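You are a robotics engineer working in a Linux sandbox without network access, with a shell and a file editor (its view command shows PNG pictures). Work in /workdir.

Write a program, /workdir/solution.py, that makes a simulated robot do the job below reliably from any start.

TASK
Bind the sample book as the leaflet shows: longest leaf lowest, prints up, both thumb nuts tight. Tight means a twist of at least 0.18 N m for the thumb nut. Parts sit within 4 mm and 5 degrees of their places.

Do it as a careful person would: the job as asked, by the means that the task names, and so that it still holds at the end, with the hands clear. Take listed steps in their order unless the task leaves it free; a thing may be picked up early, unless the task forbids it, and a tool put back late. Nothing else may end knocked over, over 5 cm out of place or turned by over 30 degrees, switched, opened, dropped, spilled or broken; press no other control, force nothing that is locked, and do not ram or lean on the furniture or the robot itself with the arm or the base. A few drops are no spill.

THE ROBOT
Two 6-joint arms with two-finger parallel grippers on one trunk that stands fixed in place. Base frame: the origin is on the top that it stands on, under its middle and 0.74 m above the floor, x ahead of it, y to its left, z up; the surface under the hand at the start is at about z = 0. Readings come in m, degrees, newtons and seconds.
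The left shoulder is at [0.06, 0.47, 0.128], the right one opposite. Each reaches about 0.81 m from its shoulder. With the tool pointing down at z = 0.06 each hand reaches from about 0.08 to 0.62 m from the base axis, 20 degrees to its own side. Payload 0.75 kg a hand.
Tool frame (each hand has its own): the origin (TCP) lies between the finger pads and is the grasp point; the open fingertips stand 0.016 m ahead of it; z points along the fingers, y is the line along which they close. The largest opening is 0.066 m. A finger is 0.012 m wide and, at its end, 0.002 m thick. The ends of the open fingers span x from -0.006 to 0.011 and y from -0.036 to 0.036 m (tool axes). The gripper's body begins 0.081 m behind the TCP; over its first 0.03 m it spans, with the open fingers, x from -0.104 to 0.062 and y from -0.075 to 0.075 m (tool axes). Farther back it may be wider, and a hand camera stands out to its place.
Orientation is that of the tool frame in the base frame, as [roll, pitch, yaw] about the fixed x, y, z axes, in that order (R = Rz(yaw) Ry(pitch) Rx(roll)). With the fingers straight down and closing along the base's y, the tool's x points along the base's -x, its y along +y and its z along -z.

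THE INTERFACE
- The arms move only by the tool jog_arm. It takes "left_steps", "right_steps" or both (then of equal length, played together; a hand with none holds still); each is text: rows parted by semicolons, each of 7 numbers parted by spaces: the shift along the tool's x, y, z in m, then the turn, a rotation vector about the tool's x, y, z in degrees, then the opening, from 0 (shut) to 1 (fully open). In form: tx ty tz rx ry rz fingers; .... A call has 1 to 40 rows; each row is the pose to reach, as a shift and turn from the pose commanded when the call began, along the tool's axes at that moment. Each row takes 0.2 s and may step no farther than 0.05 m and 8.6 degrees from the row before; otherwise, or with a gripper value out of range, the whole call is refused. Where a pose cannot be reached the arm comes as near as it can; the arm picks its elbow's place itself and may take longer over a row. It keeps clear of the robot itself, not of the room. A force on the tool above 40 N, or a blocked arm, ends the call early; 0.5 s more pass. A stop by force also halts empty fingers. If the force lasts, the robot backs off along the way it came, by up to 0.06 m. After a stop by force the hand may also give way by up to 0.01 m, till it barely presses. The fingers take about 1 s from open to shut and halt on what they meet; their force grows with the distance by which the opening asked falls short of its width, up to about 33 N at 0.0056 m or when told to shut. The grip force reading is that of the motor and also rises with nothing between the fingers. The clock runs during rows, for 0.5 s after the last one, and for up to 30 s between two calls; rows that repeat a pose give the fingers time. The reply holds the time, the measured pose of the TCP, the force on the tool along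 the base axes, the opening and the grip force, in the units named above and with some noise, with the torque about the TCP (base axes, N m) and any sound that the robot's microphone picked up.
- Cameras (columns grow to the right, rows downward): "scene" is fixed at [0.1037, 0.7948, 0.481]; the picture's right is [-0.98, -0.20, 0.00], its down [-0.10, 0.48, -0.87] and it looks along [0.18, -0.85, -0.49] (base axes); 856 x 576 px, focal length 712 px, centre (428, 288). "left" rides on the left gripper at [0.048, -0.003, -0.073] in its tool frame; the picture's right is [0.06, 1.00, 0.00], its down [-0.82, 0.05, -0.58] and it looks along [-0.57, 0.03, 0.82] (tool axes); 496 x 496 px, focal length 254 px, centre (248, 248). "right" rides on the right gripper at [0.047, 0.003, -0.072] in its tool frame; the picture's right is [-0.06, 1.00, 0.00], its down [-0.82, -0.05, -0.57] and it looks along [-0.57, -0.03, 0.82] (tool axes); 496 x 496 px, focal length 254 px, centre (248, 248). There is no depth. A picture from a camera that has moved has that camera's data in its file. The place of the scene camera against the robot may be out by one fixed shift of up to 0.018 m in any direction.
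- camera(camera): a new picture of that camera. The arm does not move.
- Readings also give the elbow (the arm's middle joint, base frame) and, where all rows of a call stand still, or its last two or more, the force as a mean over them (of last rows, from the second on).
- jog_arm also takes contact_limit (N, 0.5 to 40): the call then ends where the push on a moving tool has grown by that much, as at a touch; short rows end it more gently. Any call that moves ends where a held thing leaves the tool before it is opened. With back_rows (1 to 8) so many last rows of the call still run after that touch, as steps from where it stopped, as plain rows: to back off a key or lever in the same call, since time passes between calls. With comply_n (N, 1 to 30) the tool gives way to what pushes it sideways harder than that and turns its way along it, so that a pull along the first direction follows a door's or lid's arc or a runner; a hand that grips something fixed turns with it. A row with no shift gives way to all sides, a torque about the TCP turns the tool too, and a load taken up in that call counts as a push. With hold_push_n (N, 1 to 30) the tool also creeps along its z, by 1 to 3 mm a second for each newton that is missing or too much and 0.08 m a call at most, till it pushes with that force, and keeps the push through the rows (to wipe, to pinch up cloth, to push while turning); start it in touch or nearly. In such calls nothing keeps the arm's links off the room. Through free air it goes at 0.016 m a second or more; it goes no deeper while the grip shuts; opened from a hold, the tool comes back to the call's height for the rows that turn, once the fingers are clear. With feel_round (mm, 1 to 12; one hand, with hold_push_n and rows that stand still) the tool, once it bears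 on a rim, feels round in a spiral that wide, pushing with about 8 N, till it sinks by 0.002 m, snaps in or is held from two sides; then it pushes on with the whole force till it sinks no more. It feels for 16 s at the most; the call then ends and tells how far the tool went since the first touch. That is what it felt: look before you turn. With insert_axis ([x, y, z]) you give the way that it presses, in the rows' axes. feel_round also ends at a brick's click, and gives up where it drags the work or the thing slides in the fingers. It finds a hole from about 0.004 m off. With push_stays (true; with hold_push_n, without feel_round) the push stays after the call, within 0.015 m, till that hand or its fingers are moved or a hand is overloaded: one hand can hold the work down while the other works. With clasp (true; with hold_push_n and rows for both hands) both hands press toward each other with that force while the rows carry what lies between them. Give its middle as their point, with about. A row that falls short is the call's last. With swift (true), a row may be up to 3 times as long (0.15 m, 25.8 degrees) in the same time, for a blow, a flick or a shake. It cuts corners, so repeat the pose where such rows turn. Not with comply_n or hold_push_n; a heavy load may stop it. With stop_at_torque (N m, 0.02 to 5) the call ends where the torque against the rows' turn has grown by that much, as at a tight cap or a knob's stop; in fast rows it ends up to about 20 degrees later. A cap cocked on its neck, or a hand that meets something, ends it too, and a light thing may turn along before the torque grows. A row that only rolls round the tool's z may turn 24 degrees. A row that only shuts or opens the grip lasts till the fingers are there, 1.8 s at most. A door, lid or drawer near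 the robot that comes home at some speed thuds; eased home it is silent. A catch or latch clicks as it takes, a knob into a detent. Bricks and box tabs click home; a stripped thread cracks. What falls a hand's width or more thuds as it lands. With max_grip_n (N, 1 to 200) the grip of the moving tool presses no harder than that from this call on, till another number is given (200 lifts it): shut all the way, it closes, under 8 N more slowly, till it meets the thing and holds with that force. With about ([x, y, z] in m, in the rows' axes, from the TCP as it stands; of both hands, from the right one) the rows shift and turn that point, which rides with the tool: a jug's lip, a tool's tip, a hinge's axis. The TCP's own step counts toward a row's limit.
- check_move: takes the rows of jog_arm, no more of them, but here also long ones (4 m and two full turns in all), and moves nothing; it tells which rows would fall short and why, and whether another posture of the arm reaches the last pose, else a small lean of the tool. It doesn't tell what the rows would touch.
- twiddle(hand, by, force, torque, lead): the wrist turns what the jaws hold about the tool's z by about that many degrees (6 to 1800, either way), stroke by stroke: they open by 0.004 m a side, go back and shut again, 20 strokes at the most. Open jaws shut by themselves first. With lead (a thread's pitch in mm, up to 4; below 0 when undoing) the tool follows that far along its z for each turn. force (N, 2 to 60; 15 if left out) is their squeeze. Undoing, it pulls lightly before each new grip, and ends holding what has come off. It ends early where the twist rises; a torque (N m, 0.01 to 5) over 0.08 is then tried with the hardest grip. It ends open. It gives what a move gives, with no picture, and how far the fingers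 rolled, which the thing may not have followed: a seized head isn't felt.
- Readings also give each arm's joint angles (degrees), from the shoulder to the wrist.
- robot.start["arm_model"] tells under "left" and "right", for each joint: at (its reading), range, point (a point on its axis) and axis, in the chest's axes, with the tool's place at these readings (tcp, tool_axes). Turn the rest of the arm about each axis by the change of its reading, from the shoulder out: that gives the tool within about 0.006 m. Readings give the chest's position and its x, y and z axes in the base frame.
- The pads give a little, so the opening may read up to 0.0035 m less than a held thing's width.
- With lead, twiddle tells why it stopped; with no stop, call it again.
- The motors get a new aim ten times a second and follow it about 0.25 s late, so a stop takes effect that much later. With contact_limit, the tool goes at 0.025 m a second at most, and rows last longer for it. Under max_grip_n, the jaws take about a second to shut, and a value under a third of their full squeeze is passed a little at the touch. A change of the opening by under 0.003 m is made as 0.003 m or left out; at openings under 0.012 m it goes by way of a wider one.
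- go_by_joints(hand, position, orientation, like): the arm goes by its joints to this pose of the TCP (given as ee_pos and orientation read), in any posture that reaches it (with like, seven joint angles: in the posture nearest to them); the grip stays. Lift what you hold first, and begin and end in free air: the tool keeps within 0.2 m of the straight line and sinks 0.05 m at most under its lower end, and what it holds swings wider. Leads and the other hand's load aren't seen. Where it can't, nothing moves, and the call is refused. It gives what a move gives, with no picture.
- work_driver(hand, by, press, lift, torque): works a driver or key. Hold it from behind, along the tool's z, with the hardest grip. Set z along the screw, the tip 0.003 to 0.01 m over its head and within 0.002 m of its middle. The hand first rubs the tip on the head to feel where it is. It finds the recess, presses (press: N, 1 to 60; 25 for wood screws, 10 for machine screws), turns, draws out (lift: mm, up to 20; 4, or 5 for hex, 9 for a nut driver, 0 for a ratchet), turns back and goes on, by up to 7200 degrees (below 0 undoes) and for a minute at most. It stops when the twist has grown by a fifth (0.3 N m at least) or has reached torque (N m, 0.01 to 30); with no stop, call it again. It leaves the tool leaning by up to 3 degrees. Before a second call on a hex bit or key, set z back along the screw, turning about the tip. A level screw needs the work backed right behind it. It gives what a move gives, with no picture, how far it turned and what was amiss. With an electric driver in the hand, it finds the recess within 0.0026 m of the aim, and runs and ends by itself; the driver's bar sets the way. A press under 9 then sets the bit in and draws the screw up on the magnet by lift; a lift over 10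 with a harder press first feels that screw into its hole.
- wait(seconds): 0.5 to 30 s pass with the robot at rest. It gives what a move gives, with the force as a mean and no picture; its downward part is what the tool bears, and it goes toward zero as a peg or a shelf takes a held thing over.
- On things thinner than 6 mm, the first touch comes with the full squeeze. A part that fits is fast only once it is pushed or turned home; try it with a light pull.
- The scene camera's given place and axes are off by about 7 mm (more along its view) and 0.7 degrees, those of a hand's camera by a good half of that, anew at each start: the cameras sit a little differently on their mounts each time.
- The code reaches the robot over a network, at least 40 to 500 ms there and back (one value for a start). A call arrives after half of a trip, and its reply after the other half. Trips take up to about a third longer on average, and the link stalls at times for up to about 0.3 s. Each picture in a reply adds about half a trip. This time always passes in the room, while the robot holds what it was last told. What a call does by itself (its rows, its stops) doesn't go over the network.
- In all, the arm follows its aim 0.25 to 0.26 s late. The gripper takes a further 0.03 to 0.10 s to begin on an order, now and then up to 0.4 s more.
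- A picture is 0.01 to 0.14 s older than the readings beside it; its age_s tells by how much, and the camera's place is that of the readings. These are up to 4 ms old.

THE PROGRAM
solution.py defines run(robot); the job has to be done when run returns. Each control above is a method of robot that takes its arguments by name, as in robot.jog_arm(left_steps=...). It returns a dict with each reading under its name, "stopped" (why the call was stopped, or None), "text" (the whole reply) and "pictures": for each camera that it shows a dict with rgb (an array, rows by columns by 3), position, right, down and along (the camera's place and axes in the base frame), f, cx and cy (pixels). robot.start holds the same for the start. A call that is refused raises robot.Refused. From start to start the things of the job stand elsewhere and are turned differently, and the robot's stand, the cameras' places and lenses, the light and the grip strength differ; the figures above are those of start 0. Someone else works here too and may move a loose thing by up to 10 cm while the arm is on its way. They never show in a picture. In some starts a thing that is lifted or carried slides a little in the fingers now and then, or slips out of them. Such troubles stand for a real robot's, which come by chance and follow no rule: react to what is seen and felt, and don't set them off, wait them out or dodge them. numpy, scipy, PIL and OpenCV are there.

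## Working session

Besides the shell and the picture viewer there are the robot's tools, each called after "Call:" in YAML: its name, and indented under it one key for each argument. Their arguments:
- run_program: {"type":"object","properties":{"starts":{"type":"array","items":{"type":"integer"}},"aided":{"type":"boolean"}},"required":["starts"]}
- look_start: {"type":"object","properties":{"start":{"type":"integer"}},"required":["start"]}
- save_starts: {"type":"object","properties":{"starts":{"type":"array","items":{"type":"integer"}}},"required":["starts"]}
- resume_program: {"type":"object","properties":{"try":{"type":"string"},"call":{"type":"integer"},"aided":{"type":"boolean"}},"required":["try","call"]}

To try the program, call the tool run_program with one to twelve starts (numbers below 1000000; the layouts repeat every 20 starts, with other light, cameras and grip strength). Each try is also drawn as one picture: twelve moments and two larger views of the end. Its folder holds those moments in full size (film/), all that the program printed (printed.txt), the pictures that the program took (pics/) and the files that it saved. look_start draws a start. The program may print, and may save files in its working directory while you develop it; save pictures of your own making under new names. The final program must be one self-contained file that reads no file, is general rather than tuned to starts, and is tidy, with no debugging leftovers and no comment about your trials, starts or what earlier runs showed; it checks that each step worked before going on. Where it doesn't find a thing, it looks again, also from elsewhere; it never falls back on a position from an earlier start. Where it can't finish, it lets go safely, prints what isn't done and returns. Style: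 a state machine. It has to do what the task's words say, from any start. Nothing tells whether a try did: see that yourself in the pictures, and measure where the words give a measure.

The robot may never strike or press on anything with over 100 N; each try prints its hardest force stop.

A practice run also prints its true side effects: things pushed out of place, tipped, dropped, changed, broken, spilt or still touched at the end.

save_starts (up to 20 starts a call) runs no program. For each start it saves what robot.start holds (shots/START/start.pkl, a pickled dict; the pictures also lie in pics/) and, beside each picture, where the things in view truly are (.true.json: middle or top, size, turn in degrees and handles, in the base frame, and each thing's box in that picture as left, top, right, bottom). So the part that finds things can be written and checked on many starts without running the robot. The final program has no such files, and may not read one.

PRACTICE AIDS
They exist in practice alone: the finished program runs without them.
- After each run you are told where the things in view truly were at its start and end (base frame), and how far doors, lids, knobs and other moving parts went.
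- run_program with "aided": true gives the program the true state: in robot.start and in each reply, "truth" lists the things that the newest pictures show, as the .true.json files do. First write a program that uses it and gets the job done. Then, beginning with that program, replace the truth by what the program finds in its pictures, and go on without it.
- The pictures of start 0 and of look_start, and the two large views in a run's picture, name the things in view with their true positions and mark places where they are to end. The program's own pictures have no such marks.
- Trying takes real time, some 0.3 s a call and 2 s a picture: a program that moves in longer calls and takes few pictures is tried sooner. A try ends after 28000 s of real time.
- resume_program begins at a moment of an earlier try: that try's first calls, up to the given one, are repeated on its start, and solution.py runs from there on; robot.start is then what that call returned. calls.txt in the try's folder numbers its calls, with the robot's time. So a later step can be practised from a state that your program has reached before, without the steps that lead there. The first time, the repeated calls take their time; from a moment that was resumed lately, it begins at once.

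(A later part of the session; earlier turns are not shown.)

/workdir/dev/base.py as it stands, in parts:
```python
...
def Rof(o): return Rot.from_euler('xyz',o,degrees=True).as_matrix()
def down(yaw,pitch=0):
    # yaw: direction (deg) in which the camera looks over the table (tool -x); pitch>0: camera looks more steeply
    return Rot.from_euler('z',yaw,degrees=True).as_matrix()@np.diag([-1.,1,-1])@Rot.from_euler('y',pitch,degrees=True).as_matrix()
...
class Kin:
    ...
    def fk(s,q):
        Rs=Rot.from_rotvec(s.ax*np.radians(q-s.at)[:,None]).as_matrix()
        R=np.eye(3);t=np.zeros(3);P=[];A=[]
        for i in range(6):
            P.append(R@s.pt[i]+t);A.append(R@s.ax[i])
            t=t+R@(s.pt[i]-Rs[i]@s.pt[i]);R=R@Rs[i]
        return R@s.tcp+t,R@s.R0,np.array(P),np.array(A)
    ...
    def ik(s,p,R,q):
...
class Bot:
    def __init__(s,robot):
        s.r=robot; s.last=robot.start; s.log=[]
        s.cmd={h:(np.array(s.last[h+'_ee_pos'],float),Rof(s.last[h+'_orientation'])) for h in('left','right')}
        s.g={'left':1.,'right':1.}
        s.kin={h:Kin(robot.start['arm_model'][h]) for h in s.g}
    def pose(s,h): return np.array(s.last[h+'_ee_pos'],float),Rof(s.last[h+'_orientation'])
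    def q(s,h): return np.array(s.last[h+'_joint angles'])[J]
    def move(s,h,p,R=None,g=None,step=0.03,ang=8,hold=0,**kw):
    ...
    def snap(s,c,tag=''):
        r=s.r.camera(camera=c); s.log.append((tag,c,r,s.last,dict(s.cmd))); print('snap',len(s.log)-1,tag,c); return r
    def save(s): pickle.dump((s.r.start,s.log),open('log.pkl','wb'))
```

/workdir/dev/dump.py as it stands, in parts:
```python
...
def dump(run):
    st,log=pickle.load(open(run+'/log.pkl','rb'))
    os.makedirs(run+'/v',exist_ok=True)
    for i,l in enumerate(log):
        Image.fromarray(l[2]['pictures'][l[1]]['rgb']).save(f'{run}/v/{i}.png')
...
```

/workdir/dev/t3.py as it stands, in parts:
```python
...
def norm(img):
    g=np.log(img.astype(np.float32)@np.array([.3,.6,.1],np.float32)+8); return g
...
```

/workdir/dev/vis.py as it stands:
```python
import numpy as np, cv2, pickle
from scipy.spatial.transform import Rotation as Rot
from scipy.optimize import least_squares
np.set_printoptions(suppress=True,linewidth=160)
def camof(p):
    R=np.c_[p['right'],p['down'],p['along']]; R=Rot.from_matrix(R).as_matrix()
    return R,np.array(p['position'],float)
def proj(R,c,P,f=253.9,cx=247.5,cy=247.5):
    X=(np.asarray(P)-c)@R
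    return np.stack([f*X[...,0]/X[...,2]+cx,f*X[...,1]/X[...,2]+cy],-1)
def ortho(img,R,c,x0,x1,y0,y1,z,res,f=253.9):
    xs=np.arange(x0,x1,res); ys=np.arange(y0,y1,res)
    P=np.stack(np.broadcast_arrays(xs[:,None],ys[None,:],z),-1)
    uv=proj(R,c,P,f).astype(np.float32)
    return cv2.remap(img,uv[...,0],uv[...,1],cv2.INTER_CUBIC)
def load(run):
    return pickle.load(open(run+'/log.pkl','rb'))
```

```bash
cd /workdir; cat > dev/zoom.py <<'E'
import cv2,numpy as np
def zoom(img,x0,y0,w,h,s,gamma=1.0,grid=10):
    c=img[y0:y0+h,x0:x0+w].astype(np.float32)
    c=(255*(c/255)**gamma).astype(np.uint8)
    o=cv2.resize(c,None,fx=s,fy=s,interpolation=cv2.INTER_CUBIC)
    for x in range((x0+grid-1)//grid*grid,x0+w,grid):
        X=int((x-x0+.5)*s); cv2.line(o,(X,0),(X,8),(0,255,255)); 
        if x%(2*grid)==0: cv2.putText(o,str(x),(X-12,20),0,.4,(0,255,255))
    for y in range((y0+grid-1)//grid*grid,y0+h,grid):
        Y=int((y-y0+.5)*s); cv2.line(o,(0,Y),(8,Y),(0,255,255))
        if y%(2*grid)==0: cv2.putText(o,str(y),(10,Y+4),0,.4,(0,255,255))
    return o
E
cd dev; python3 -c "
from zoom import *
a=[zoom(cv2.imread(f'../runs/004_start0/v/{i}.png'),120,180,260,110,6,.6) for i in (41,37,40)]
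cv2.imwrite('../pics/a.png',np.vstack(a))"
```

```text
(no output)
```

View /workdir/pics/a.png

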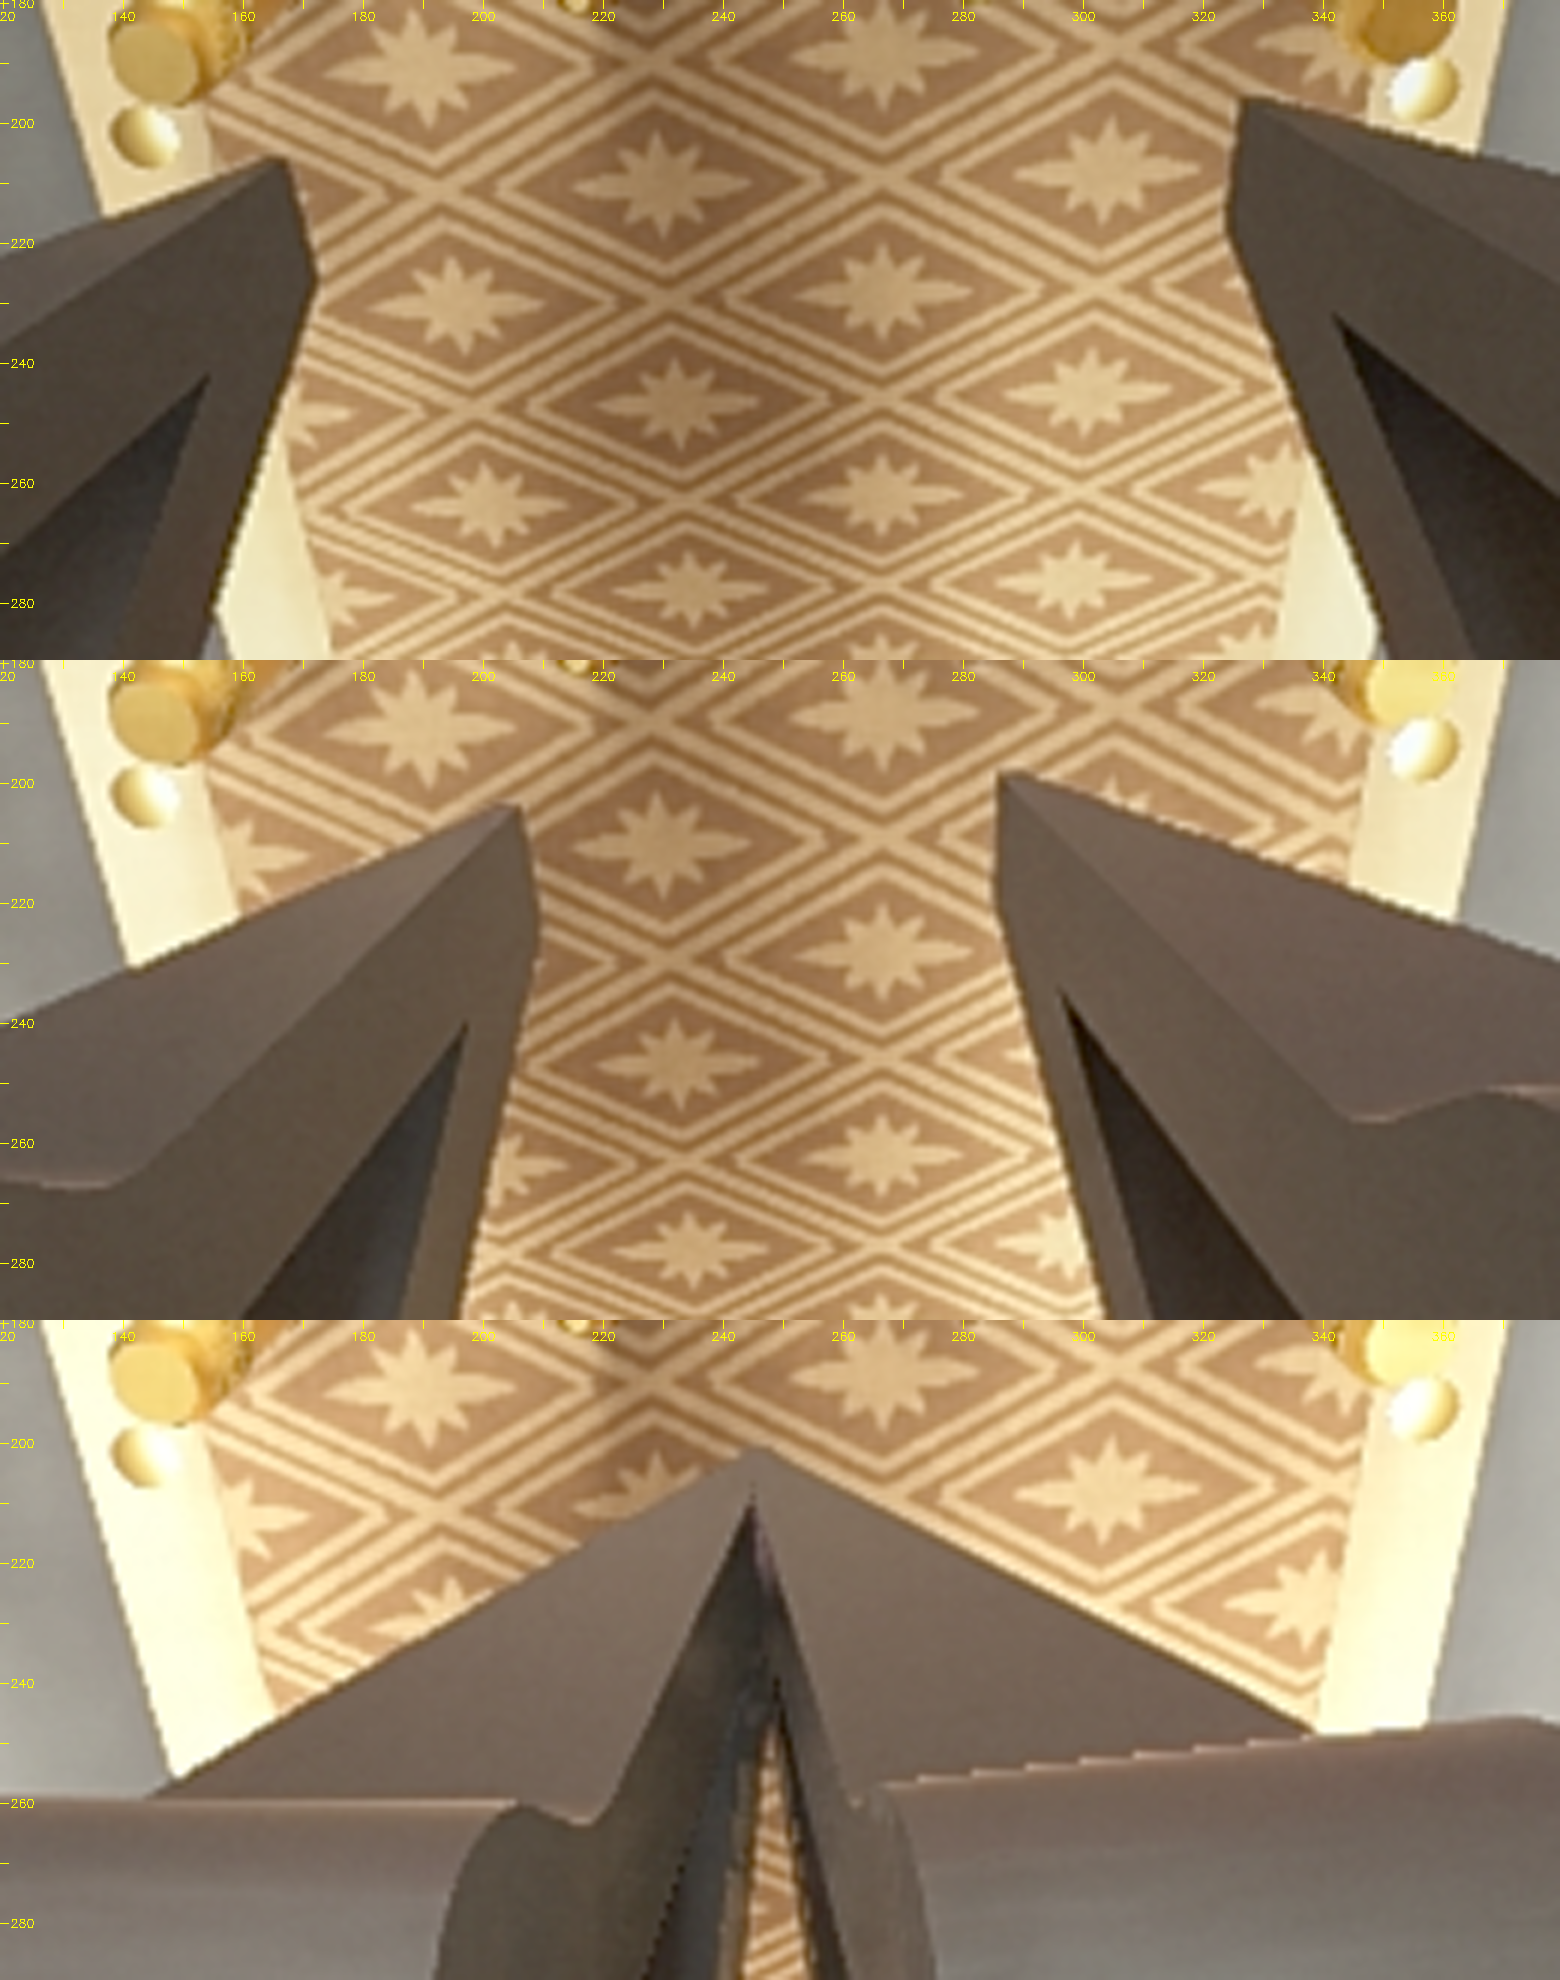

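```bash
cd /workdir/dev; cat > t5.py <<'E'
from vis import *
from base import Rof
st,log=load('../runs/004_start0')
NOM={'left':(Rot.from_euler('xyz',[-35.1,0,86.6],degrees=True).as_matrix(),np.array([46.8,-2.5,-73])),'right':(Rot.from_euler('xyz',[-35.1,0,93.45],degrees=True).as_matrix(),np.array([47.7,2.6,-72.9]))}
def cam(h,x): return Rot.from_rotvec(np.radians(x[:3])).as_matrix()@NOM[h][0],NOM[h][1]+x[3:]
def lines(m,w):
    # m: xA,yA,xB, z tip(16), C(x,y at z=-34), D0(x,y at tip), D(x,y at z=-24)
    out=[]
    for s in(-1,1):
        f=lambda x,y,z:np.array([x,s*(y+w/2),z])
        out+=[(f(m[0],m[1],m[3]),f(m[2],m[1],m[3]),s,6,.15,.85),(f(m[2],m[1],m[3]),f(m[4],m[5],-34),s,25,.04,1),(f(m[8],m[9],-24),f(m[6],m[7],m[3]),s,20,0 if w>60 else .35,.95)]
    return out
def measure(img,R,c,m,w,L):
    g=cv2.GaussianBlur(img.astype(np.float32).max(-1),(0,0),.7); res=[]
    for k,(a,b,s,n,t0,t1) in enumerate(lines(m,w)):
        P=a+(b-a)*np.linspace(t0,t1,n)[:,None]; uv=proj(R,c,P); d=uv[-1]-uv[0]; d/=np.linalg.norm(d); nr=np.array([d[1],-d[0]])*(-s)
        t=np.arange(-L,L+.01,.25); S=(uv[:,None]+t[:,None]*nr).astype(np.float32)
        pr=cv2.remap(g,S[...,0],S[...,1],cv2.INTER_CUBIC); gr=(pr[:,4:]-pr[:,:-4]); 
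        wt=gr*(pr[:,:-4]<np.minimum.accumulate(pr,1)[:,:-4]+45)/(np.maximum.accumulate(pr,1)[:,:-4]+10)
        for i in range(n):
            j=wt[i].argmax()
            while 0<j<gr.shape[1]-1 and gr[i,j+1]>gr[i,j]: j+=1
            if 0<j<gr.shape[1]-1 and gr[i,j]>4:
                o=.5*(gr[i,j-1]-gr[i,j+1])/(gr[i,j-1]-2*gr[i,j]+gr[i,j+1]-1e-9)
                res.append((k,*(uv[i]+(t[j+2]+np.clip(o,-1,1)*.25)*nr)))
    return np.array(res)
def resid(R,c,m,w,E):
    Ls=np.array([proj(R,c,np.array([a,b])) for a,b,*_ in lines(m,w)])[E[:,0].astype(int)]
    d=Ls[:,1]-Ls[:,0]; d/=np.linalg.norm(d,axis=1)[:,None]; e=E[:,1:]-Ls[:,0]
    return e[:,0]*d[:,1]-e[:,1]*d[:,0]
if __name__=='__main__':
    m=np.array([6,0,-6,16,-6,0,6,2,11,20.])
    clicks={66:[(0,167,205.5),(0,172.3,226),(1,172.3,226),(1,155,283),(2,165,205.5),(2,120,221.5),(3,326.3,195.5),(3,323.8,217.5),(4,323.8,217.5),(4,349,286),(5,329,195.5),(5,380,209.5)],
     33.1:[(0,206,203.3),(0,209.3,225),(1,209.3,225),(1,196,288),(2,204,203.3),(2,120,239.5),(3,286,198),(3,285.3,220),(4,285.3,220),(4,303.5,288),(5,288,198),(5,380,231)]}
    sig=np.array([.4]*3+[2.]*3)
    def f(x): return np.concatenate([resid(*cam('right',x[10:]),x[:10],w,np.array(E)) for w,E in clicks.items()]+[x[10:]/sig,(x[:10]-m)/[1,3,3,.1,20,20,3,3,20,20]])
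    s=least_squares(f,np.r_[m,np.zeros(6)]); print(s.x.round(2),s.fun.round(1)); m=s.x[:10]
    data=[('right',0,log[i][2]['pictures']['right']['rgb'],log[i][3]['right_gripper_width']*1e3) for i in(36,37,38,39,41,7,6)]
    X=[s.x[10:]]; 
    for sd in range(20):
        d=pickle.load(open(f'../shots/{sd}/start.pkl','rb'))
        for h in('left','right'):
            if (sd,h)==(0,'right'): continue
            img=d['pictures'][h]['rgb']; x=np.zeros(6)
            for L in(30,15,8,4,3):
                E=measure(img,*cam(h,x),m,66,L)
                x=least_squares(lambda x:np.r_[resid(*cam(h,x),m,66,E)/(L/6),x/sig],x,loss='cauchy').x
            r=resid(*cam(h,x),m,66,E); print(sd,h,x.round(2),(abs(r)<.6).sum())
            if (abs(r)<.6).sum()>70: data.append((h,len(X),img,66)); X.append(x)
    X=np.array(X); m0=m.copy()
    for rep in range(2):
        Es=[measure(img,*cam(h,X[k]),m,w,3) for h,k,img,w in data]
        def f(x):
            Y=x[10:].reshape(-1,6)
            return np.concatenate([resid(*cam(h,Y[k]),x[:10],w,E)/.3 for (h,k,img,w),E in zip(data,Es)]+[(Y/sig).ravel()*.5,(x[:10]-m0)/20])
        s=least_squares(f,np.r_[m,X.ravel()],loss='soft_l1',max_nfev=12); m=s.x[:10]; X=s.x[10:].reshape(-1,6)
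        print('model',m.round(2),np.median(abs(s.fun))*.3,X[0].round(2),X.std(0).round(2))
        for h in('left','right'): print(h,np.mean([X[k] for hh,k,_,_ in data[6:] if hh==h],0).round(2))
    print(X[:3].round(2))
E
export OMP_NUM_THREADS=1 OPENBLAS_NUM_THREADS=1; time python3 t5.py
```

```text
[  6.    -0.59  -5.13  16.01 -28.51   6.33   4.29   1.83  13.37  17.4    0.12  -0.15   0.03   0.57   0.98  -5.34] [ 0.7  0.5  0.4  0.  -0.4 -0.2 -0.8 -0.4 -0.  -0.4 -0.6  0.  -0.3 -0.7 -0.4 -0.5 -0.3  0.3  0.5  0.4  0.5  0.  -0.2  0.1  0.3 -0.4  0.1  0.3  0.5 -2.7  0.
 -0.2  0.3  0.1 -1.1  0.3 -0.6 -0.1  0.1 -0.1]
0 left [-0.16  1.96 -0.28 -8.68  5.23  3.42] 64
1 left [ 0.97  0.03  0.6  -3.36  3.19  4.85] 69
1 right [-0.84 -0.47 -0.3  -3.3  -0.55  4.66] 66
2 left [ 1.82 -1.05  1.33 -1.42  5.24  1.6 ] 76
2 right [-1.48 -0.3  -0.33 -6.48 -1.31  2.96] 69
3 left [ 1.26 -0.78  0.51 -6.08  2.08  2.38] 71
3 right [-1.04 -0.39 -0.37 -4.41 -1.09  5.04] 75
4 left [ 1.72  0.15  0.3  -3.    5.71  1.57] 74
4 right [-0.07 -0.14 -0.23  0.41 -3.32  1.45] 67
5 left [ 0.65 -0.58 -0.07  1.53  1.   -0.59] 74
5 right [-1.23 -0.31 -0.55 -5.58 -2.89  7.  ] 67
6 left [ 0.39 -0.1   0.09  0.17  0.65  1.7 ] 73
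6 right [  0.1    2.1   -0.03 -12.26   1.97   9.51] 69
7 left [-1.64 -0.35 -0.54 -3.16 -0.5   5.35] 77
7 right [-1.26 -0.8  -0.43 -6.91 -2.66  0.99] 70
8 left [ 0.97 -0.58  0.41 -4.11  4.61  5.11] 68
8 right [-0.99 -0.8  -0.08 -8.06  0.28  0.75] 76
9 left [ 0.49 -0.31  0.09 -2.15 -0.68  2.04] 69
9 right [-0.54 -0.85 -0.51 -0.13  1.46  4.72] 78
10 left [-1.8   1.38 -3.91 -9.64 -6.35  4.16] 55
10 right [-0.2   0.07 -0.34 -3.29 -5.87  0.72] 58
11 left [ 1.19 -0.51  0.28 -2.99  2.    6.79] 57
11 right [-0.91 -0.57 -0.1  -0.38 -1.09  0.65] 74
12 left [ 0.76 -0.09  0.   -2.58  1.62  3.28] 71
12 right [ 1.69 -0.68  0.89 -7.56  2.58  0.86] 69
13 left [ 0.06 -0.56 -0.05  1.8  -0.38 -1.2 ] 71
13 right [-1.17 -0.28 -0.35 -5.01 -3.    6.21] 58
14 left [ 0.56 -0.09  0.22  0.47 -2.49 -0.29] 74
14 right [ 1.87 -0.15  0.98 -6.33  1.61  1.37] 68
15 left [ 0.31  1.7   0.39 -7.88  1.22 -0.17] 73
15 right [-0.35  0.08 -0.3   1.93  1.08 -3.02] 78
16 left [ 0.97 -0.08  0.2  -4.1   1.88 -0.08] 69
16 right [-0.36 -0.31  0.03 -0.37  3.22 -6.02] 77
17 left [ 0.49 -0.76  0.03 -0.95 -3.52 -1.2 ] 84
17 right [ 1.33 -0.69  0.51 -3.81  2.9  -0.42] 75
18 left [ 0.24 -0.08  0.07  1.33  1.34  2.  ] 76
18 right [ 0.16  1.53  1.16 -9.68  3.38  3.53] 65
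19 left [ 0.87 -0.49  0.48 -3.06 -2.35  3.63] 81
19 right [-1.05 -0.65 -0.41 -5.03  0.57 -1.65] 76
model [  6.    -0.17  -3.93  17.18 -23.06   5.29   5.68   2.56  14.48  19.1 ] 0.09785509870728926 [ 0.41  0.03  0.56  2.6   2.01 -6.68] [0.24 0.27 0.35 2.89 2.33 3.16]
left [ 0.   -0.08 -0.11  0.11 -0.49  0.7 ]
right [ 0.09 -0.15  0.17 -0.56  2.05 -1.44]
model [  6.    -0.12  -3.94  17.35 -22.77   5.22   5.75   2.42  14.48  19.25] 0.08983641515105158 [ 0.38  0.06  0.54  2.65  1.94 -6.75] [0.25 0.26 0.39 2.9  2.39 3.18]
left [-0.03 -0.05 -0.13  0.14 -0.56  0.69]
right [ 0.11 -0.09  0.19 -0.58  2.11 -1.46]
[[ 0.38  0.06  0.54  2.65  1.94 -6.75]
 [ 0.15 -0.43  0.32 -0.16  1.53  0.95]
 [ 0.03 -0.44  0.02 -4.27 -0.11  0.93]]
real	0m11.985s
user	0m11.506s
sys	0m0.221s
```

```bash
cd /workdir; cat > dev/e3.py <<'E'
def run(robot):
    b=Bot(robot); rng=np.random.default_rng(1); rec=[]
    T={t['name']:t for t in robot.start['truth']}
    B=np.array(T['sample book back']['centre']); B[2]=0
    def both(tg,hold=0):
        st={}; n=1; D={}
        for h,(p,R) in tg.items():
            p0,R0=b.cmd[h]; d=R0.T@(p-p0); w=Rot.from_matrix(R0.T@R).as_rotvec(degrees=True); D[h]=(d,w)
            n=int(max(n,np.ceil(np.linalg.norm(d)/.04),np.ceil(np.linalg.norm(w)/8.3)))
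        for h,(d,w) in D.items():
            rows=[np.r_[d*k/n,w*k/n,1] for k in range(1,n+1)]; rows+=[rows[-1]]*hold
            st[h+'_steps']='; '.join(' '.join('%.5f'%v for v in r) for r in rows); b.cmd[h]=tg[h]
        b.last=robot.jog_arm(**st); rec.append((dict(b.cmd),b.last,hold))
    def wig(P,n):
        both(P); Q={h:b.kin[h].ik(*P[h],b.q(h)) for h in P}
        for i in range(n):
            both({h:b.kin[h].fk(Q[h]+rng.uniform(-1,1,6)*[1,1.8,1.8,1.2,1.2,1.5])[:2] for h in P},i%2*2)
    wig({'left':(np.array([.2,.36,.1]),down(0,10)),'right':(B+[0,-.06,.11],down(60,10))},14)
    h='right'
    def v(p,yaw,pitch=0,tag='book'):
        if b.move(h,B+p,down(yaw,pitch),step=.04) is not None: b.snap(h,tag); rec.append((dict(b.cmd),b.last,0))
    v([0,-.07,.09],90,10); v([0.03,-.07,.12],0,10); v([0,-.1,.1],-70,0); v([0.03,-0.08,.2],0,15)
    both({'right':(np.array([.25,-.33,.15]),down(0,10))})
    wig({'left':(B+[0,0.01,.11],down(60,20)),'right':(np.array([.2,-.36,.1]),down(0,10))},14)
    h='left'
    v([0,0,.09],90,20); v([0.03,.06,.12],0,10); v([0,.06,.1],-90,0); v([0.03,0.1,.2],0,15)
    wig({'left':(np.array([.4,.3,.1]),down(0,10)),'right':(np.array([.4,-.25,.1]),down(0,10))},14)
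    b.save(); pickle.dump((robot.start,rec),open('rec.pkl','wb'))
E
cat dev/base.py dev/e3.py > solution.py
```

```text
(no output)
```

Call:
run_program:
  starts: [1,4,12,18]
  aided: true

```text
start 1: the program ran to its end; ended at 81 s after 62 calls; force stops 0; side effects: none; picture: runs/005_start1/film.png
truly, at the start (base frame, m): blue wave leaf middle [0.38, 0.255, 0.016], turned -90.0 degrees; red fern leaf middle [0.21, -0.285, 0.016], turned -90.0 degrees; green grass leaf middle [0.208, 0.255, 0.016], turned 91.0 degrees; purple vine leaf middle [0.38, -0.275, 0.016], turned -90.0 degrees; yellow lozenge leaf middle [0.295, 0.215, 0.016], turned -90.0 degrees; grey scroll leaf middle [0.302, -0.39, 0.016], turned -88.0 degrees; pink blossom leaf middle [0.296, -0.24, 0.016], turned 95.0 degrees; cream title leaf middle [0.298, 0.347, 0.016], turned -88.0 degrees; binding bar middle [0.427, -0.046, 0.005], turned 0.0 degrees; spacer collar middle [0.344, -0.085, 0.012], turned 132.0 degrees; spacer collar middle [0.058, -0.267, 0.012], turned 123.0 degrees; thumb nut middle [0.349, 0.089, 0.007], turned 49.0 degrees; thumb nut middle [0.139, -0.075, 0.007], turned 51.0 degrees; sample book back middle [0.255, -0.02, 0.028], turned -90.0 degrees; sample book leaflet middle [0.607, 0.071, 0.133], turned -92.0 degrees
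truly, at the end (base frame, m): blue wave leaf middle [0.38, 0.255, 0.016], turned -90.0 degrees; red fern leaf middle [0.21, -0.285, 0.016], turned -90.0 degrees; green grass leaf middle [0.208, 0.255, 0.016], turned 91.0 degrees; purple vine leaf middle [0.38, -0.275, 0.016], turned -90.0 degrees; yellow lozenge leaf middle [0.295, 0.215, 0.016], turned -90.0 degrees; grey scroll leaf middle [0.302, -0.39, 0.016], turned -88.0 degrees; pink blossom leaf middle [0.296, -0.24, 0.016], turned 95.0 degrees; cream title leaf middle [0.298, 0.347, 0.016], turned -88.0 degrees; binding bar middle [0.427, -0.046, 0.005], turned 0.0 degrees; spacer collar middle [0.344, -0.085, 0.012], turned 132.0 degrees; spacer collar middle [0.058, -0.267, 0.012], turned 123.0 degrees; thumb nut middle [0.349, 0.089, 0.007], turned 49.0 degrees; thumb nut middle [0.139, -0.075, 0.007], turned 51.0 degrees; sample book back middle [0.255, -0.02, 0.028], turned -90.0 degrees; sample book leaflet middle [0.607, 0.071, 0.133], turned -92.0 degrees
move r [ 0.255 -0.09   0.09 ] err [ 1.2 -0.2 -7.3] [-1.2  0.3 -0.3] dq [-0.1  1.3 -0.6 -0.2  0.4  0.2] F [2.7, 4.7, -0.6] w 0.066 0.1 None t 19.7
snap 0 book right
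move r [ 0.285 -0.09   0.12 ] err [ 1.1  0.4 -8.2] [-1.2  0.4  0.2] dq [ 0.1  1.3 -0.4 -0.3  0.3 -0. ] F [4.1, 4.9, -0.4] w 0.066 0.1 None t 23.1
snap 1 book right
move r [ 0.255 -0.12   0.1  ] err [ 0.9 -0.1 -5.7] [-0.8  0.2 -0.1] dq [-0.1  1.  -0.2 -0.1  0.1  0.1] F [1.3, 3.9, -0.8] w 0.066 0.1 None t 26.0
snap 2 book right
move r [ 0.285 -0.1    0.2  ] err [ 0.1 -1.  -0.8] [-0.  -0.3 -0.4] dq [ 0.  -0.4  0.7 -0.2 -0.6  0.3] F [-2.6, -3.4, -1.4] w 0.066 0.0 None t 28.8
snap 3 book right
move l [ 0.255 -0.02   0.09 ] err [ 0.1  0.4 -6.5] [ 0.7 -0.  -0.4] dq [ 0.   0.7 -0.1 -0.2  0.1 -0.2] F [3.0, -5.0, 0.5] w 0.066 0.0 None t 51.5
snap 4 book left
move l [0.285 0.04  0.12 ] err [-1.   0.3  2.2] [-0.3 -0.3  0.3] dq [ 0.  -0.5  0.5 -0.1 -0.4  0.2] F [-2.5, 5.0, -1.2] w 0.066 0.0 None t 54.9
snap 5 book left
move l [0.255 0.04  0.1  ] err [ 0.8  0.4 -7.3] [1.  0.  0.1] dq [ 0.1  1.  -0.3 -0.4  0.1  0.2] F [3.1, -5.0, 0.4] w 0.066 0.0 None t 58.3
snap 6 book left
move l [0.285 0.08  0.2  ] err [ 1.  -0.9 -9.7] [ 1.2  0.5 -0.5] dq [ 0.2  1.3 -0.2 -0.4  0.1 -0.4] F [1.2, -1.7, -0.9] w 0.066 0.0 None t 62.0
snap 7 book left

start 4: the program ran to its end; ended at 72 s after 62 calls; force stops 0; side effects: none; picture: runs/005_start4/film.png
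truly, at the start (base frame, m): blue wave leaf middle [0.38, 0.255, 0.016], turned -90.0 degrees; red fern leaf middle [0.21, -0.285, 0.016], turned -90.0 degrees; green grass leaf middle [0.217, 0.234, 0.016], turned 89.0 degrees; purple vine leaf middle [0.38, -0.275, 0.016], turned -90.0 degrees; yellow lozenge leaf middle [0.295, 0.215, 0.016], turned -90.0 degrees; grey scroll leaf middle [0.292, -0.395, 0.016], turned -90.0 degrees; pink blossom leaf middle [0.295, -0.248, 0.016], turned 90.0 degrees; cream title leaf middle [0.295, 0.361, 0.016], turned -90.0 degrees; binding bar middle [0.392, 0.053, 0.005], turned 17.0 degrees; spacer collar middle [0.436, -0.096, 0.012], turned 152.0 degrees; thumb nut middle [0.125, 0.273, 0.007], turned -170.0 degrees; thumb nut middle [0.138, 0.086, 0.007], turned -174.0 degrees; sample book back middle [0.255, -0.02, 0.028], turned -90.0 degrees; sample book leaflet middle [0.619, -0.003, 0.133], turned -90.0 degrees
truly, at the end (base frame, m): blue wave leaf middle [0.38, 0.255, 0.016], turned -90.0 degrees; red fern leaf middle [0.21, -0.285, 0.016], turned -90.0 degrees; green grass leaf middle [0.217, 0.234, 0.016], turned 89.0 degrees; purple vine leaf middle [0.38, -0.275, 0.016], turned -90.0 degrees; yellow lozenge leaf middle [0.295, 0.215, 0.016], turned -90.0 degrees; grey scroll leaf middle [0.292, -0.395, 0.016], turned -90.0 degrees; pink blossom leaf middle [0.295, -0.248, 0.016], turned 90.0 degrees; cream title leaf middle [0.295, 0.361, 0.016], turned -90.0 degrees; binding bar middle [0.392, 0.053, 0.005], turned 17.0 degrees; spacer collar middle [0.436, -0.096, 0.012], turned 152.0 degrees; thumb nut middle [0.125, 0.273, 0.007], turned -170.0 degrees; thumb nut middle [0.138, 0.086, 0.007],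 turned -174.0 degrees; sample book back middle [0.255, -0.02, 0.028], turned -90.0 degrees; sample book leaflet middle [0.619, -0.003, 0.133], turned -90.0 degrees
move r [ 0.255 -0.09   0.09 ] err [ 2.3 -0.4 -7.5] [-1.2  0.2 -0.5] dq [-0.2  1.3 -0.6 -0.2  0.3  0.4] F [1.8, 5.8, 0.0] w 0.0659 0.0 None t 18.1
snap 0 book right
move r [ 0.285 -0.09   0.12 ] err [ 0.4  0.7 -8.4] [-1.3  0.4  0.4] dq [ 0.2  1.4 -0.6 -0.4  0.4 -0. ] F [3.3, 4.4, 0.3] w 0.0659 0.1 None t 21.2
snap 1 book right
move r [ 0.255 -0.12   0.1  ] err [ 2.4 -0.6 -5. ] [-0.9  0.1 -0. ] dq [-0.2  1.  -0.3 -0.3  0.3 -0.1] F [2.7, 4.1, 0.5] w 0.0659 0.0 None t 23.7
snap 2 book right
move r [ 0.285 -0.1    0.2  ] err [-1.8 -0.3 -0.3] [-0.3 -0.3 -0.4] dq [ 0.3 -0.4  0.5 -0.4 -0.3  0.7] F [-2.8, -4.1, -1.7] w 0.0659 0.2 None t 26.2
snap 3 book right
move l [ 0.255 -0.02   0.09 ] err [ 0.8  1.  -6.7] [0.7 0.1 0.1] dq [-0.1  0.7  0.  -0.2 -0.1  0.1] F [1.5, -6.0, 0.0] w 0.0659 0.1 None t 46.4
snap 4 book left
move l [0.285 0.04  0.12 ] err [-2.1  1.1  2.2] [-0.4 -0.2  0.3] dq [ 0.1 -0.9  1.2  0.  -0.7  0.3] F [-2.1, 3.1, -0.7] w 0.0659 0.1 None t 49.5
snap 5 book left
move l [0.255 0.04  0.1  ] err [ 1.5  0.9 -5.5] [0.8 0.3 0.3] dq [-0.2  0.8 -0.1 -0.1  0.2  0.1] F [2.0, -4.7, -0.9] w 0.0659 0.1 None t 52.6
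snap 6 book left
move l [0.285 0.08  0.2  ] err [ 0.4 -1.1 -7.8] [ 0.9  0.2 -0.1] dq [ 0.2  0.9  0.2 -0.3 -0.3 -0. ] F [0.5, -0.2, -1.9] w 0.0659 0.0 None t 55.7
snap 7 book left

start 12: the program crashed; ended at 2 s after 1 calls; force stops 0; side effects: none; picture: runs/005_start12/film.png
truly, at the start (base frame, m): blue wave leaf middle [0.429, 0.367, 0.016], turned -93.0 degrees; red fern leaf middle [0.26, -0.185, 0.016], turned -90.0 degrees; green grass leaf middle [0.264, 0.336, 0.016], turned 88.0 degrees; purple vine leaf middle [0.428, -0.179, 0.016], turned -95.0 degrees; yellow lozenge leaf middle [0.349, 0.314, 0.016], turned -90.0 degrees; grey scroll leaf middle [0.341, -0.306, 0.016], turned -88.0 degrees; pink blossom leaf middle [0.346, -0.167, 0.016], turned 89.0 degrees; cream title leaf middle [0.349, 0.445, 0.016], turned -86.0 degrees; binding bar middle [0.502, -0.073, 0.005], turned 31.0 degrees; spacer collar middle [0.444, 0.027, 0.012], turned -30.0 degrees; spacer collar middle [0.415, 0.094, 0.012], turned 141.0 degrees; thumb nut middle [0.427, 0.173, 0.007], turned 167.0 degrees; thumb nut middle [0.187, 0.055, 0.007], turned -56.0 degrees; sample book back middle [0.305, 0.08, 0.028], turned -90.0 degrees; sample book leaflet middle [0.66, 0.113, 0.133], turned -89.0 degrees
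truly, at the end (base frame, m): blue wave leaf middle [0.429, 0.367, 0.016], turned -93.0 degrees; red fern leaf middle [0.26, -0.185, 0.016], turned -90.0 degrees; green grass leaf middle [0.264, 0.336, 0.016], turned 88.0 degrees; purple vine leaf middle [0.428, -0.179, 0.016], turned -95.0 degrees; yellow lozenge leaf middle [0.349, 0.314, 0.016], turned -90.0 degrees; grey scroll leaf middle [0.341, -0.306, 0.016], turned -88.0 degrees; pink blossom leaf middle [0.346, -0.167, 0.016], turned 89.0 degrees; cream title leaf middle [0.349, 0.445, 0.016], turned -86.0 degrees; binding bar middle [0.502, -0.073, 0.005], turned 31.0 degrees; spacer collar middle [0.444, 0.027, 0.012], turned -30.0 degrees; spacer collar middle [0.415, 0.094, 0.012], turned 141.0 degrees; thumb nut middle [0.427, 0.173, 0.007], turned 167.0 degrees; thumb nut middle [0.187, 0.055, 0.007], turned -56.0 degrees; sample book back middle [0.305, 0.08, 0.028], turned -90.0 degrees; sample book leaflet middle [0.66, 0.113, 0.133], turned -89.0 degrees
Traceback (most recent call last):
  File "solution.py", line 77, in run
    wig({'left':(np.array([.2,.36,.1]),down(0,10)),'right':(B+[0,-.06,.11],down(60,10))},14)
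    ~~~^^^^^^^^^^^^^^^^^^^^^^^^^^^^^^^^^^^^^^^^^^^^^^^^^^^^^^^^^^^^^^^^^^^^^^^^^^^^^^^^^^^^^
  File "solution.py", line 76, in wig
    both({h:b.kin[h].fk(Q[h]+rng.uniform(-1,1,6)*[1,1.8,1.8,1.2,1.2,1.5])[:2] for h in P},i%2*2)
                        ~~~~^~~~~~~~~~~~~~~~~~~~~~~~~~~~~~~~~~~~~~~~~~~~
TypeError: unsupported operand type(s) for +: 'NoneType' and 'float'

start 18: the program ran to its end; ended at 79 s after 62 calls; force stops 0; side effects: none; picture: runs/005_start18/film.png
truly, at the start (base frame, m): blue wave leaf middle [0.321, 0.324, 0.016], turned -93.0 degrees; red fern leaf middle [0.16, -0.235, 0.016], turned -90.0 degrees; green grass leaf middle [0.159, 0.309, 0.016], turned 91.0 degrees; purple vine leaf middle [0.336, -0.263, 0.016], turned -92.0 degrees; yellow lozenge leaf middle [0.241, 0.281, 0.016], turned -92.0 degrees; grey scroll leaf middle [0.248, -0.339, 0.016], turned -88.0 degrees; pink blossom leaf middle [0.25, -0.188, 0.016], turned 92.0 degrees; cream title leaf middle [0.245, 0.411, 0.016], turned -90.0 degrees; binding bar middle [0.326, 0.009, 0.005], turned -17.0 degrees; spacer collar middle [0.405, -0.003, 0.012], turned 166.0 degrees; spacer collar middle [0.312, 0.098, 0.012], turned -137.0 degrees; thumb nut middle [0.413, 0.119, 0.007], turned 8.0 degrees; thumb nut middle [0.51, -0.252, 0.007], turned 107.0 degrees; sample book leaflet middle [0.549, 0.004, 0.133], turned -92.0 degrees; sample book back middle [0.205, 0.03, 0.028], turned -90.0 degrees
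truly, at the end (base frame, m): blue wave leaf middle [0.321, 0.324, 0.016], turned -93.0 degrees; red fern leaf middle [0.16, -0.235, 0.016], turned -90.0 degrees; green grass leaf middle [0.16, 0.309, 0.016], turned 91.0 degrees; purple vine leaf middle [0.336, -0.263, 0.016], turned -92.0 degrees; yellow lozenge leaf middle [0.241, 0.281, 0.016], turned -92.0 degrees; grey scroll leaf middle [0.248, -0.339, 0.016], turned -88.0 degrees; pink blossom leaf middle [0.25, -0.188, 0.016], turned 92.0 degrees; cream title leaf middle [0.245, 0.411, 0.016], turned -90.0 degrees; binding bar middle [0.326, 0.009, 0.005], turned -17.0 degrees; spacer collar middle [0.405, -0.003, 0.012], turned 166.0 degrees; spacer collar middle [0.312, 0.098, 0.012], turned -137.0 degrees; thumb nut middle [0.413, 0.119, 0.007], turned 8.0 degrees; thumb nut middle [0.51, -0.252, 0.007], turned 107.0 degrees; sample book leaflet middle [0.549, 0.004, 0.133], turned -92.0 degrees; sample book back middle [0.205, 0.03, 0.028], turned -90.0 degrees
move r [ 0.205 -0.04   0.09 ] err [ 1.8 -0.1 -8.5] [-1.3 -0.2 -0.5] dq [ 0.   1.4 -0.5 -0.5  0.3  0.6] F [0.9, 6.9, -0.9] w 0.066 0.0 None t 19.8
snap 0 book right
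move r [ 0.235 -0.04   0.12 ] err [ 0.1  1.3 -7.7] [-1.2 -0.1  0.5] dq [ 0.3  1.3 -0.7 -0.7  0.4  0. ] F [2.5, 5.8, 0.1] w 0.066 0.0 None t 23.2
snap 1 book right
move r [ 0.205 -0.07   0.1  ] err [ 2.3  0.5 -6.7] [-0.9 -0.  -0. ] dq [-0.2  1.2 -0.5 -0.3  0.1 -0. ] F [1.4, 4.7, -1.3] w 0.066 0.1 None t 25.9
snap 2 book right
move r [ 0.235 -0.05   0.2  ] err [ 0.3 -0.8  0.9] [-0.3 -0.5 -0.3] dq [ 0.2 -0.2  0.1 -0.5 -0.1  0.5] F [-2.6, -4.8, -2.3] w 0.066 0.0 None t 28.9
snap 3 book right
move l [0.205 0.03  0.09 ] err [ 1.8 -0.1  0.9] [-0.2 -0.2 -0.3] dq [-0.3 -0.1 -0.1  0.1 -0.  -0.6] F [0.9, -1.8, 0.8] w 0.066 0.0 None t 50.8
snap 4 book left
move l [0.235 0.09  0.12 ] err [-2.1  0.5  1.9] [-0.6 -0.2  0.1] dq [ 0.1 -0.8  0.8  0.2 -0.6  0.2] F [-1.5, 3.9, -0.2] w 0.066 0.0 None t 54.2
snap 5 book left
move l [0.205 0.09  0.1  ] err [ 0.8  0.  -3.3] [0.6 0.1 0.3] dq [-0.   0.6 -0.3 -0.2  0.2  0.3] F [1.8, -5.0, -0.3] w 0.066 0.0 None t 57.6
snap 6 book left
move l [0.235 0.13  0.2  ] err [-0.6  1.4 -7.9] [ 1.   0.4 -0.8] dq [ 0.1  0.7  0.8 -0.2 -0.3 -0.7] F [0.0, -0.8, -2.2] w 0.066 0.0 None t 61.0
snap 7 book left
```

```bash
ls -lt --time-style=full-iso /workdir/runs/*/printed.txt /workdir/runs/*/solution.py
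```

```text
-rw-r--r-- 1 agent agent  1300 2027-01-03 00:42:16.671063012 +0000 /workdir/runs/005_start1/printed.txt
-rw-r--r-- 1 agent agent  1297 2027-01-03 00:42:16.603063010 +0000 /workdir/runs/005_start18/printed.txt
-rw-r--r-- 1 agent agent  1303 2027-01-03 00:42:10.251062778 +0000 /workdir/runs/005_start4/printed.txt
-rw-r--r-- 1 agent agent   753 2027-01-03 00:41:10.335060588 +0000 /workdir/runs/005_start12/printed.txt
-rw-r--r-- 1 agent agent  5249 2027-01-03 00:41:07.715701967 +0000 /workdir/runs/005_start1/solution.py
-rw-r--r-- 1 agent agent  5249 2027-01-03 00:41:07.529487168 +0000 /workdir/runs/005_start4/solution.py
-rw-r--r-- 1 agent agent  5249 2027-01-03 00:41:07.528342838 +0000 /workdir/runs/005_start18/solution.py
-rw-r--r-- 1 agent agent  5249 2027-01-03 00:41:07.046216537 +0000 /workdir/runs/005_start12/solution.py
-rw-r--r-- 1 agent agent 14461 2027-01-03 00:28:15.663032274 +0000 /workdir/runs/004_start0/printed.txt
-rw-r--r-- 1 agent agent  5821 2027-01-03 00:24:59.207025094 +0000 /workdir/runs/004_start0/solution.py
-rw-r--r-- 1 agent agent  6453 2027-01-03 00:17:10.967007980 +0000 /workdir/runs/003_start0/printed.txt
-rw-r--r-- 1 agent agent  3486 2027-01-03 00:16:10.289064031 +0000 /workdir/runs/003_start0/solution.py
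```

```bash
cd /workdir/dev; cat > t6.py <<'E'
from base import *
import matplotlib; matplotlib.use('Agg'); import matplotlib.pyplot as plt
def grav(k,q):
    p,R,P,A=k.fk(q)
    pts=[(P[1]+P[2])/2,(P[2]+P[4])/2,P[4]+(p-P[4])*.5]; ms=[.8,.9,.9]; first=[1,2,5]
    t=np.zeros(6)
    for c,m,f in zip(pts,ms,first):
        for i in range(f+1): t[i]+=A[i]@np.cross(c-P[i],[0,0,-9.8*m])
    return t
D=[]
for n,s in enumerate([1,4,18]):
    st,rec=pickle.load(open(f'../runs/005_start{s}/rec.pkl','rb'))
    for hi,h in enumerate(['left','right']):
        k=Kin(st['arm_model'][h]); qp=k.at; cp=k.at
        for cmd,l,hold in rec:
            q0=np.array(l[h+'_joint angles'])[J]; q=k.ik(np.array(l[h+'_ee_pos']),Rof(l[h+'_orientation']),q0); c=k.ik(*cmd[h],q0)
            D.append(np.r_[n,hi,hold,q0-qp,c-q0,grav(k,q),c-cp]); qp=q0; cp=c
D=np.array(D); np.save('/tmp/fr.npy',D)
fig,ax=plt.subplots(3,6,figsize=(22,11))
for j in range(6):
    mv=D[:,3+j]; o=D[:,9+j]; g=D[:,15+j]
    ax[0,j].scatter(np.clip(mv,-3,3),o,c=D[:,0]*2+D[:,1],s=14,cmap='tab10',vmax=9); ax[0,j].set_title(f'j{j} move vs cmd-q');ax[0,j].grid()
    m=abs(mv)>.15
    ax[1,j].scatter(g[m],o[m],c=np.sign(mv[m]),s=14,cmap='coolwarm');ax[1,j].grid()
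    ax[2,j].scatter(np.clip(mv,-3,3),o,c=D[:,2],s=14,cmap='coolwarm');ax[2,j].grid()
plt.tight_layout(); plt.savefig('../pics/a.png',dpi=85)
E
python3 t6.py
```

```text
Traceback (most recent call last):
  File "/workdir/dev/t6.py", line 2, in <module>
    import matplotlib; matplotlib.use('Agg'); import matplotlib.pyplot as plt
    ^^^^^^^^^^^^^^^^^
ModuleNotFoundError: No module named 'matplotlib'
```

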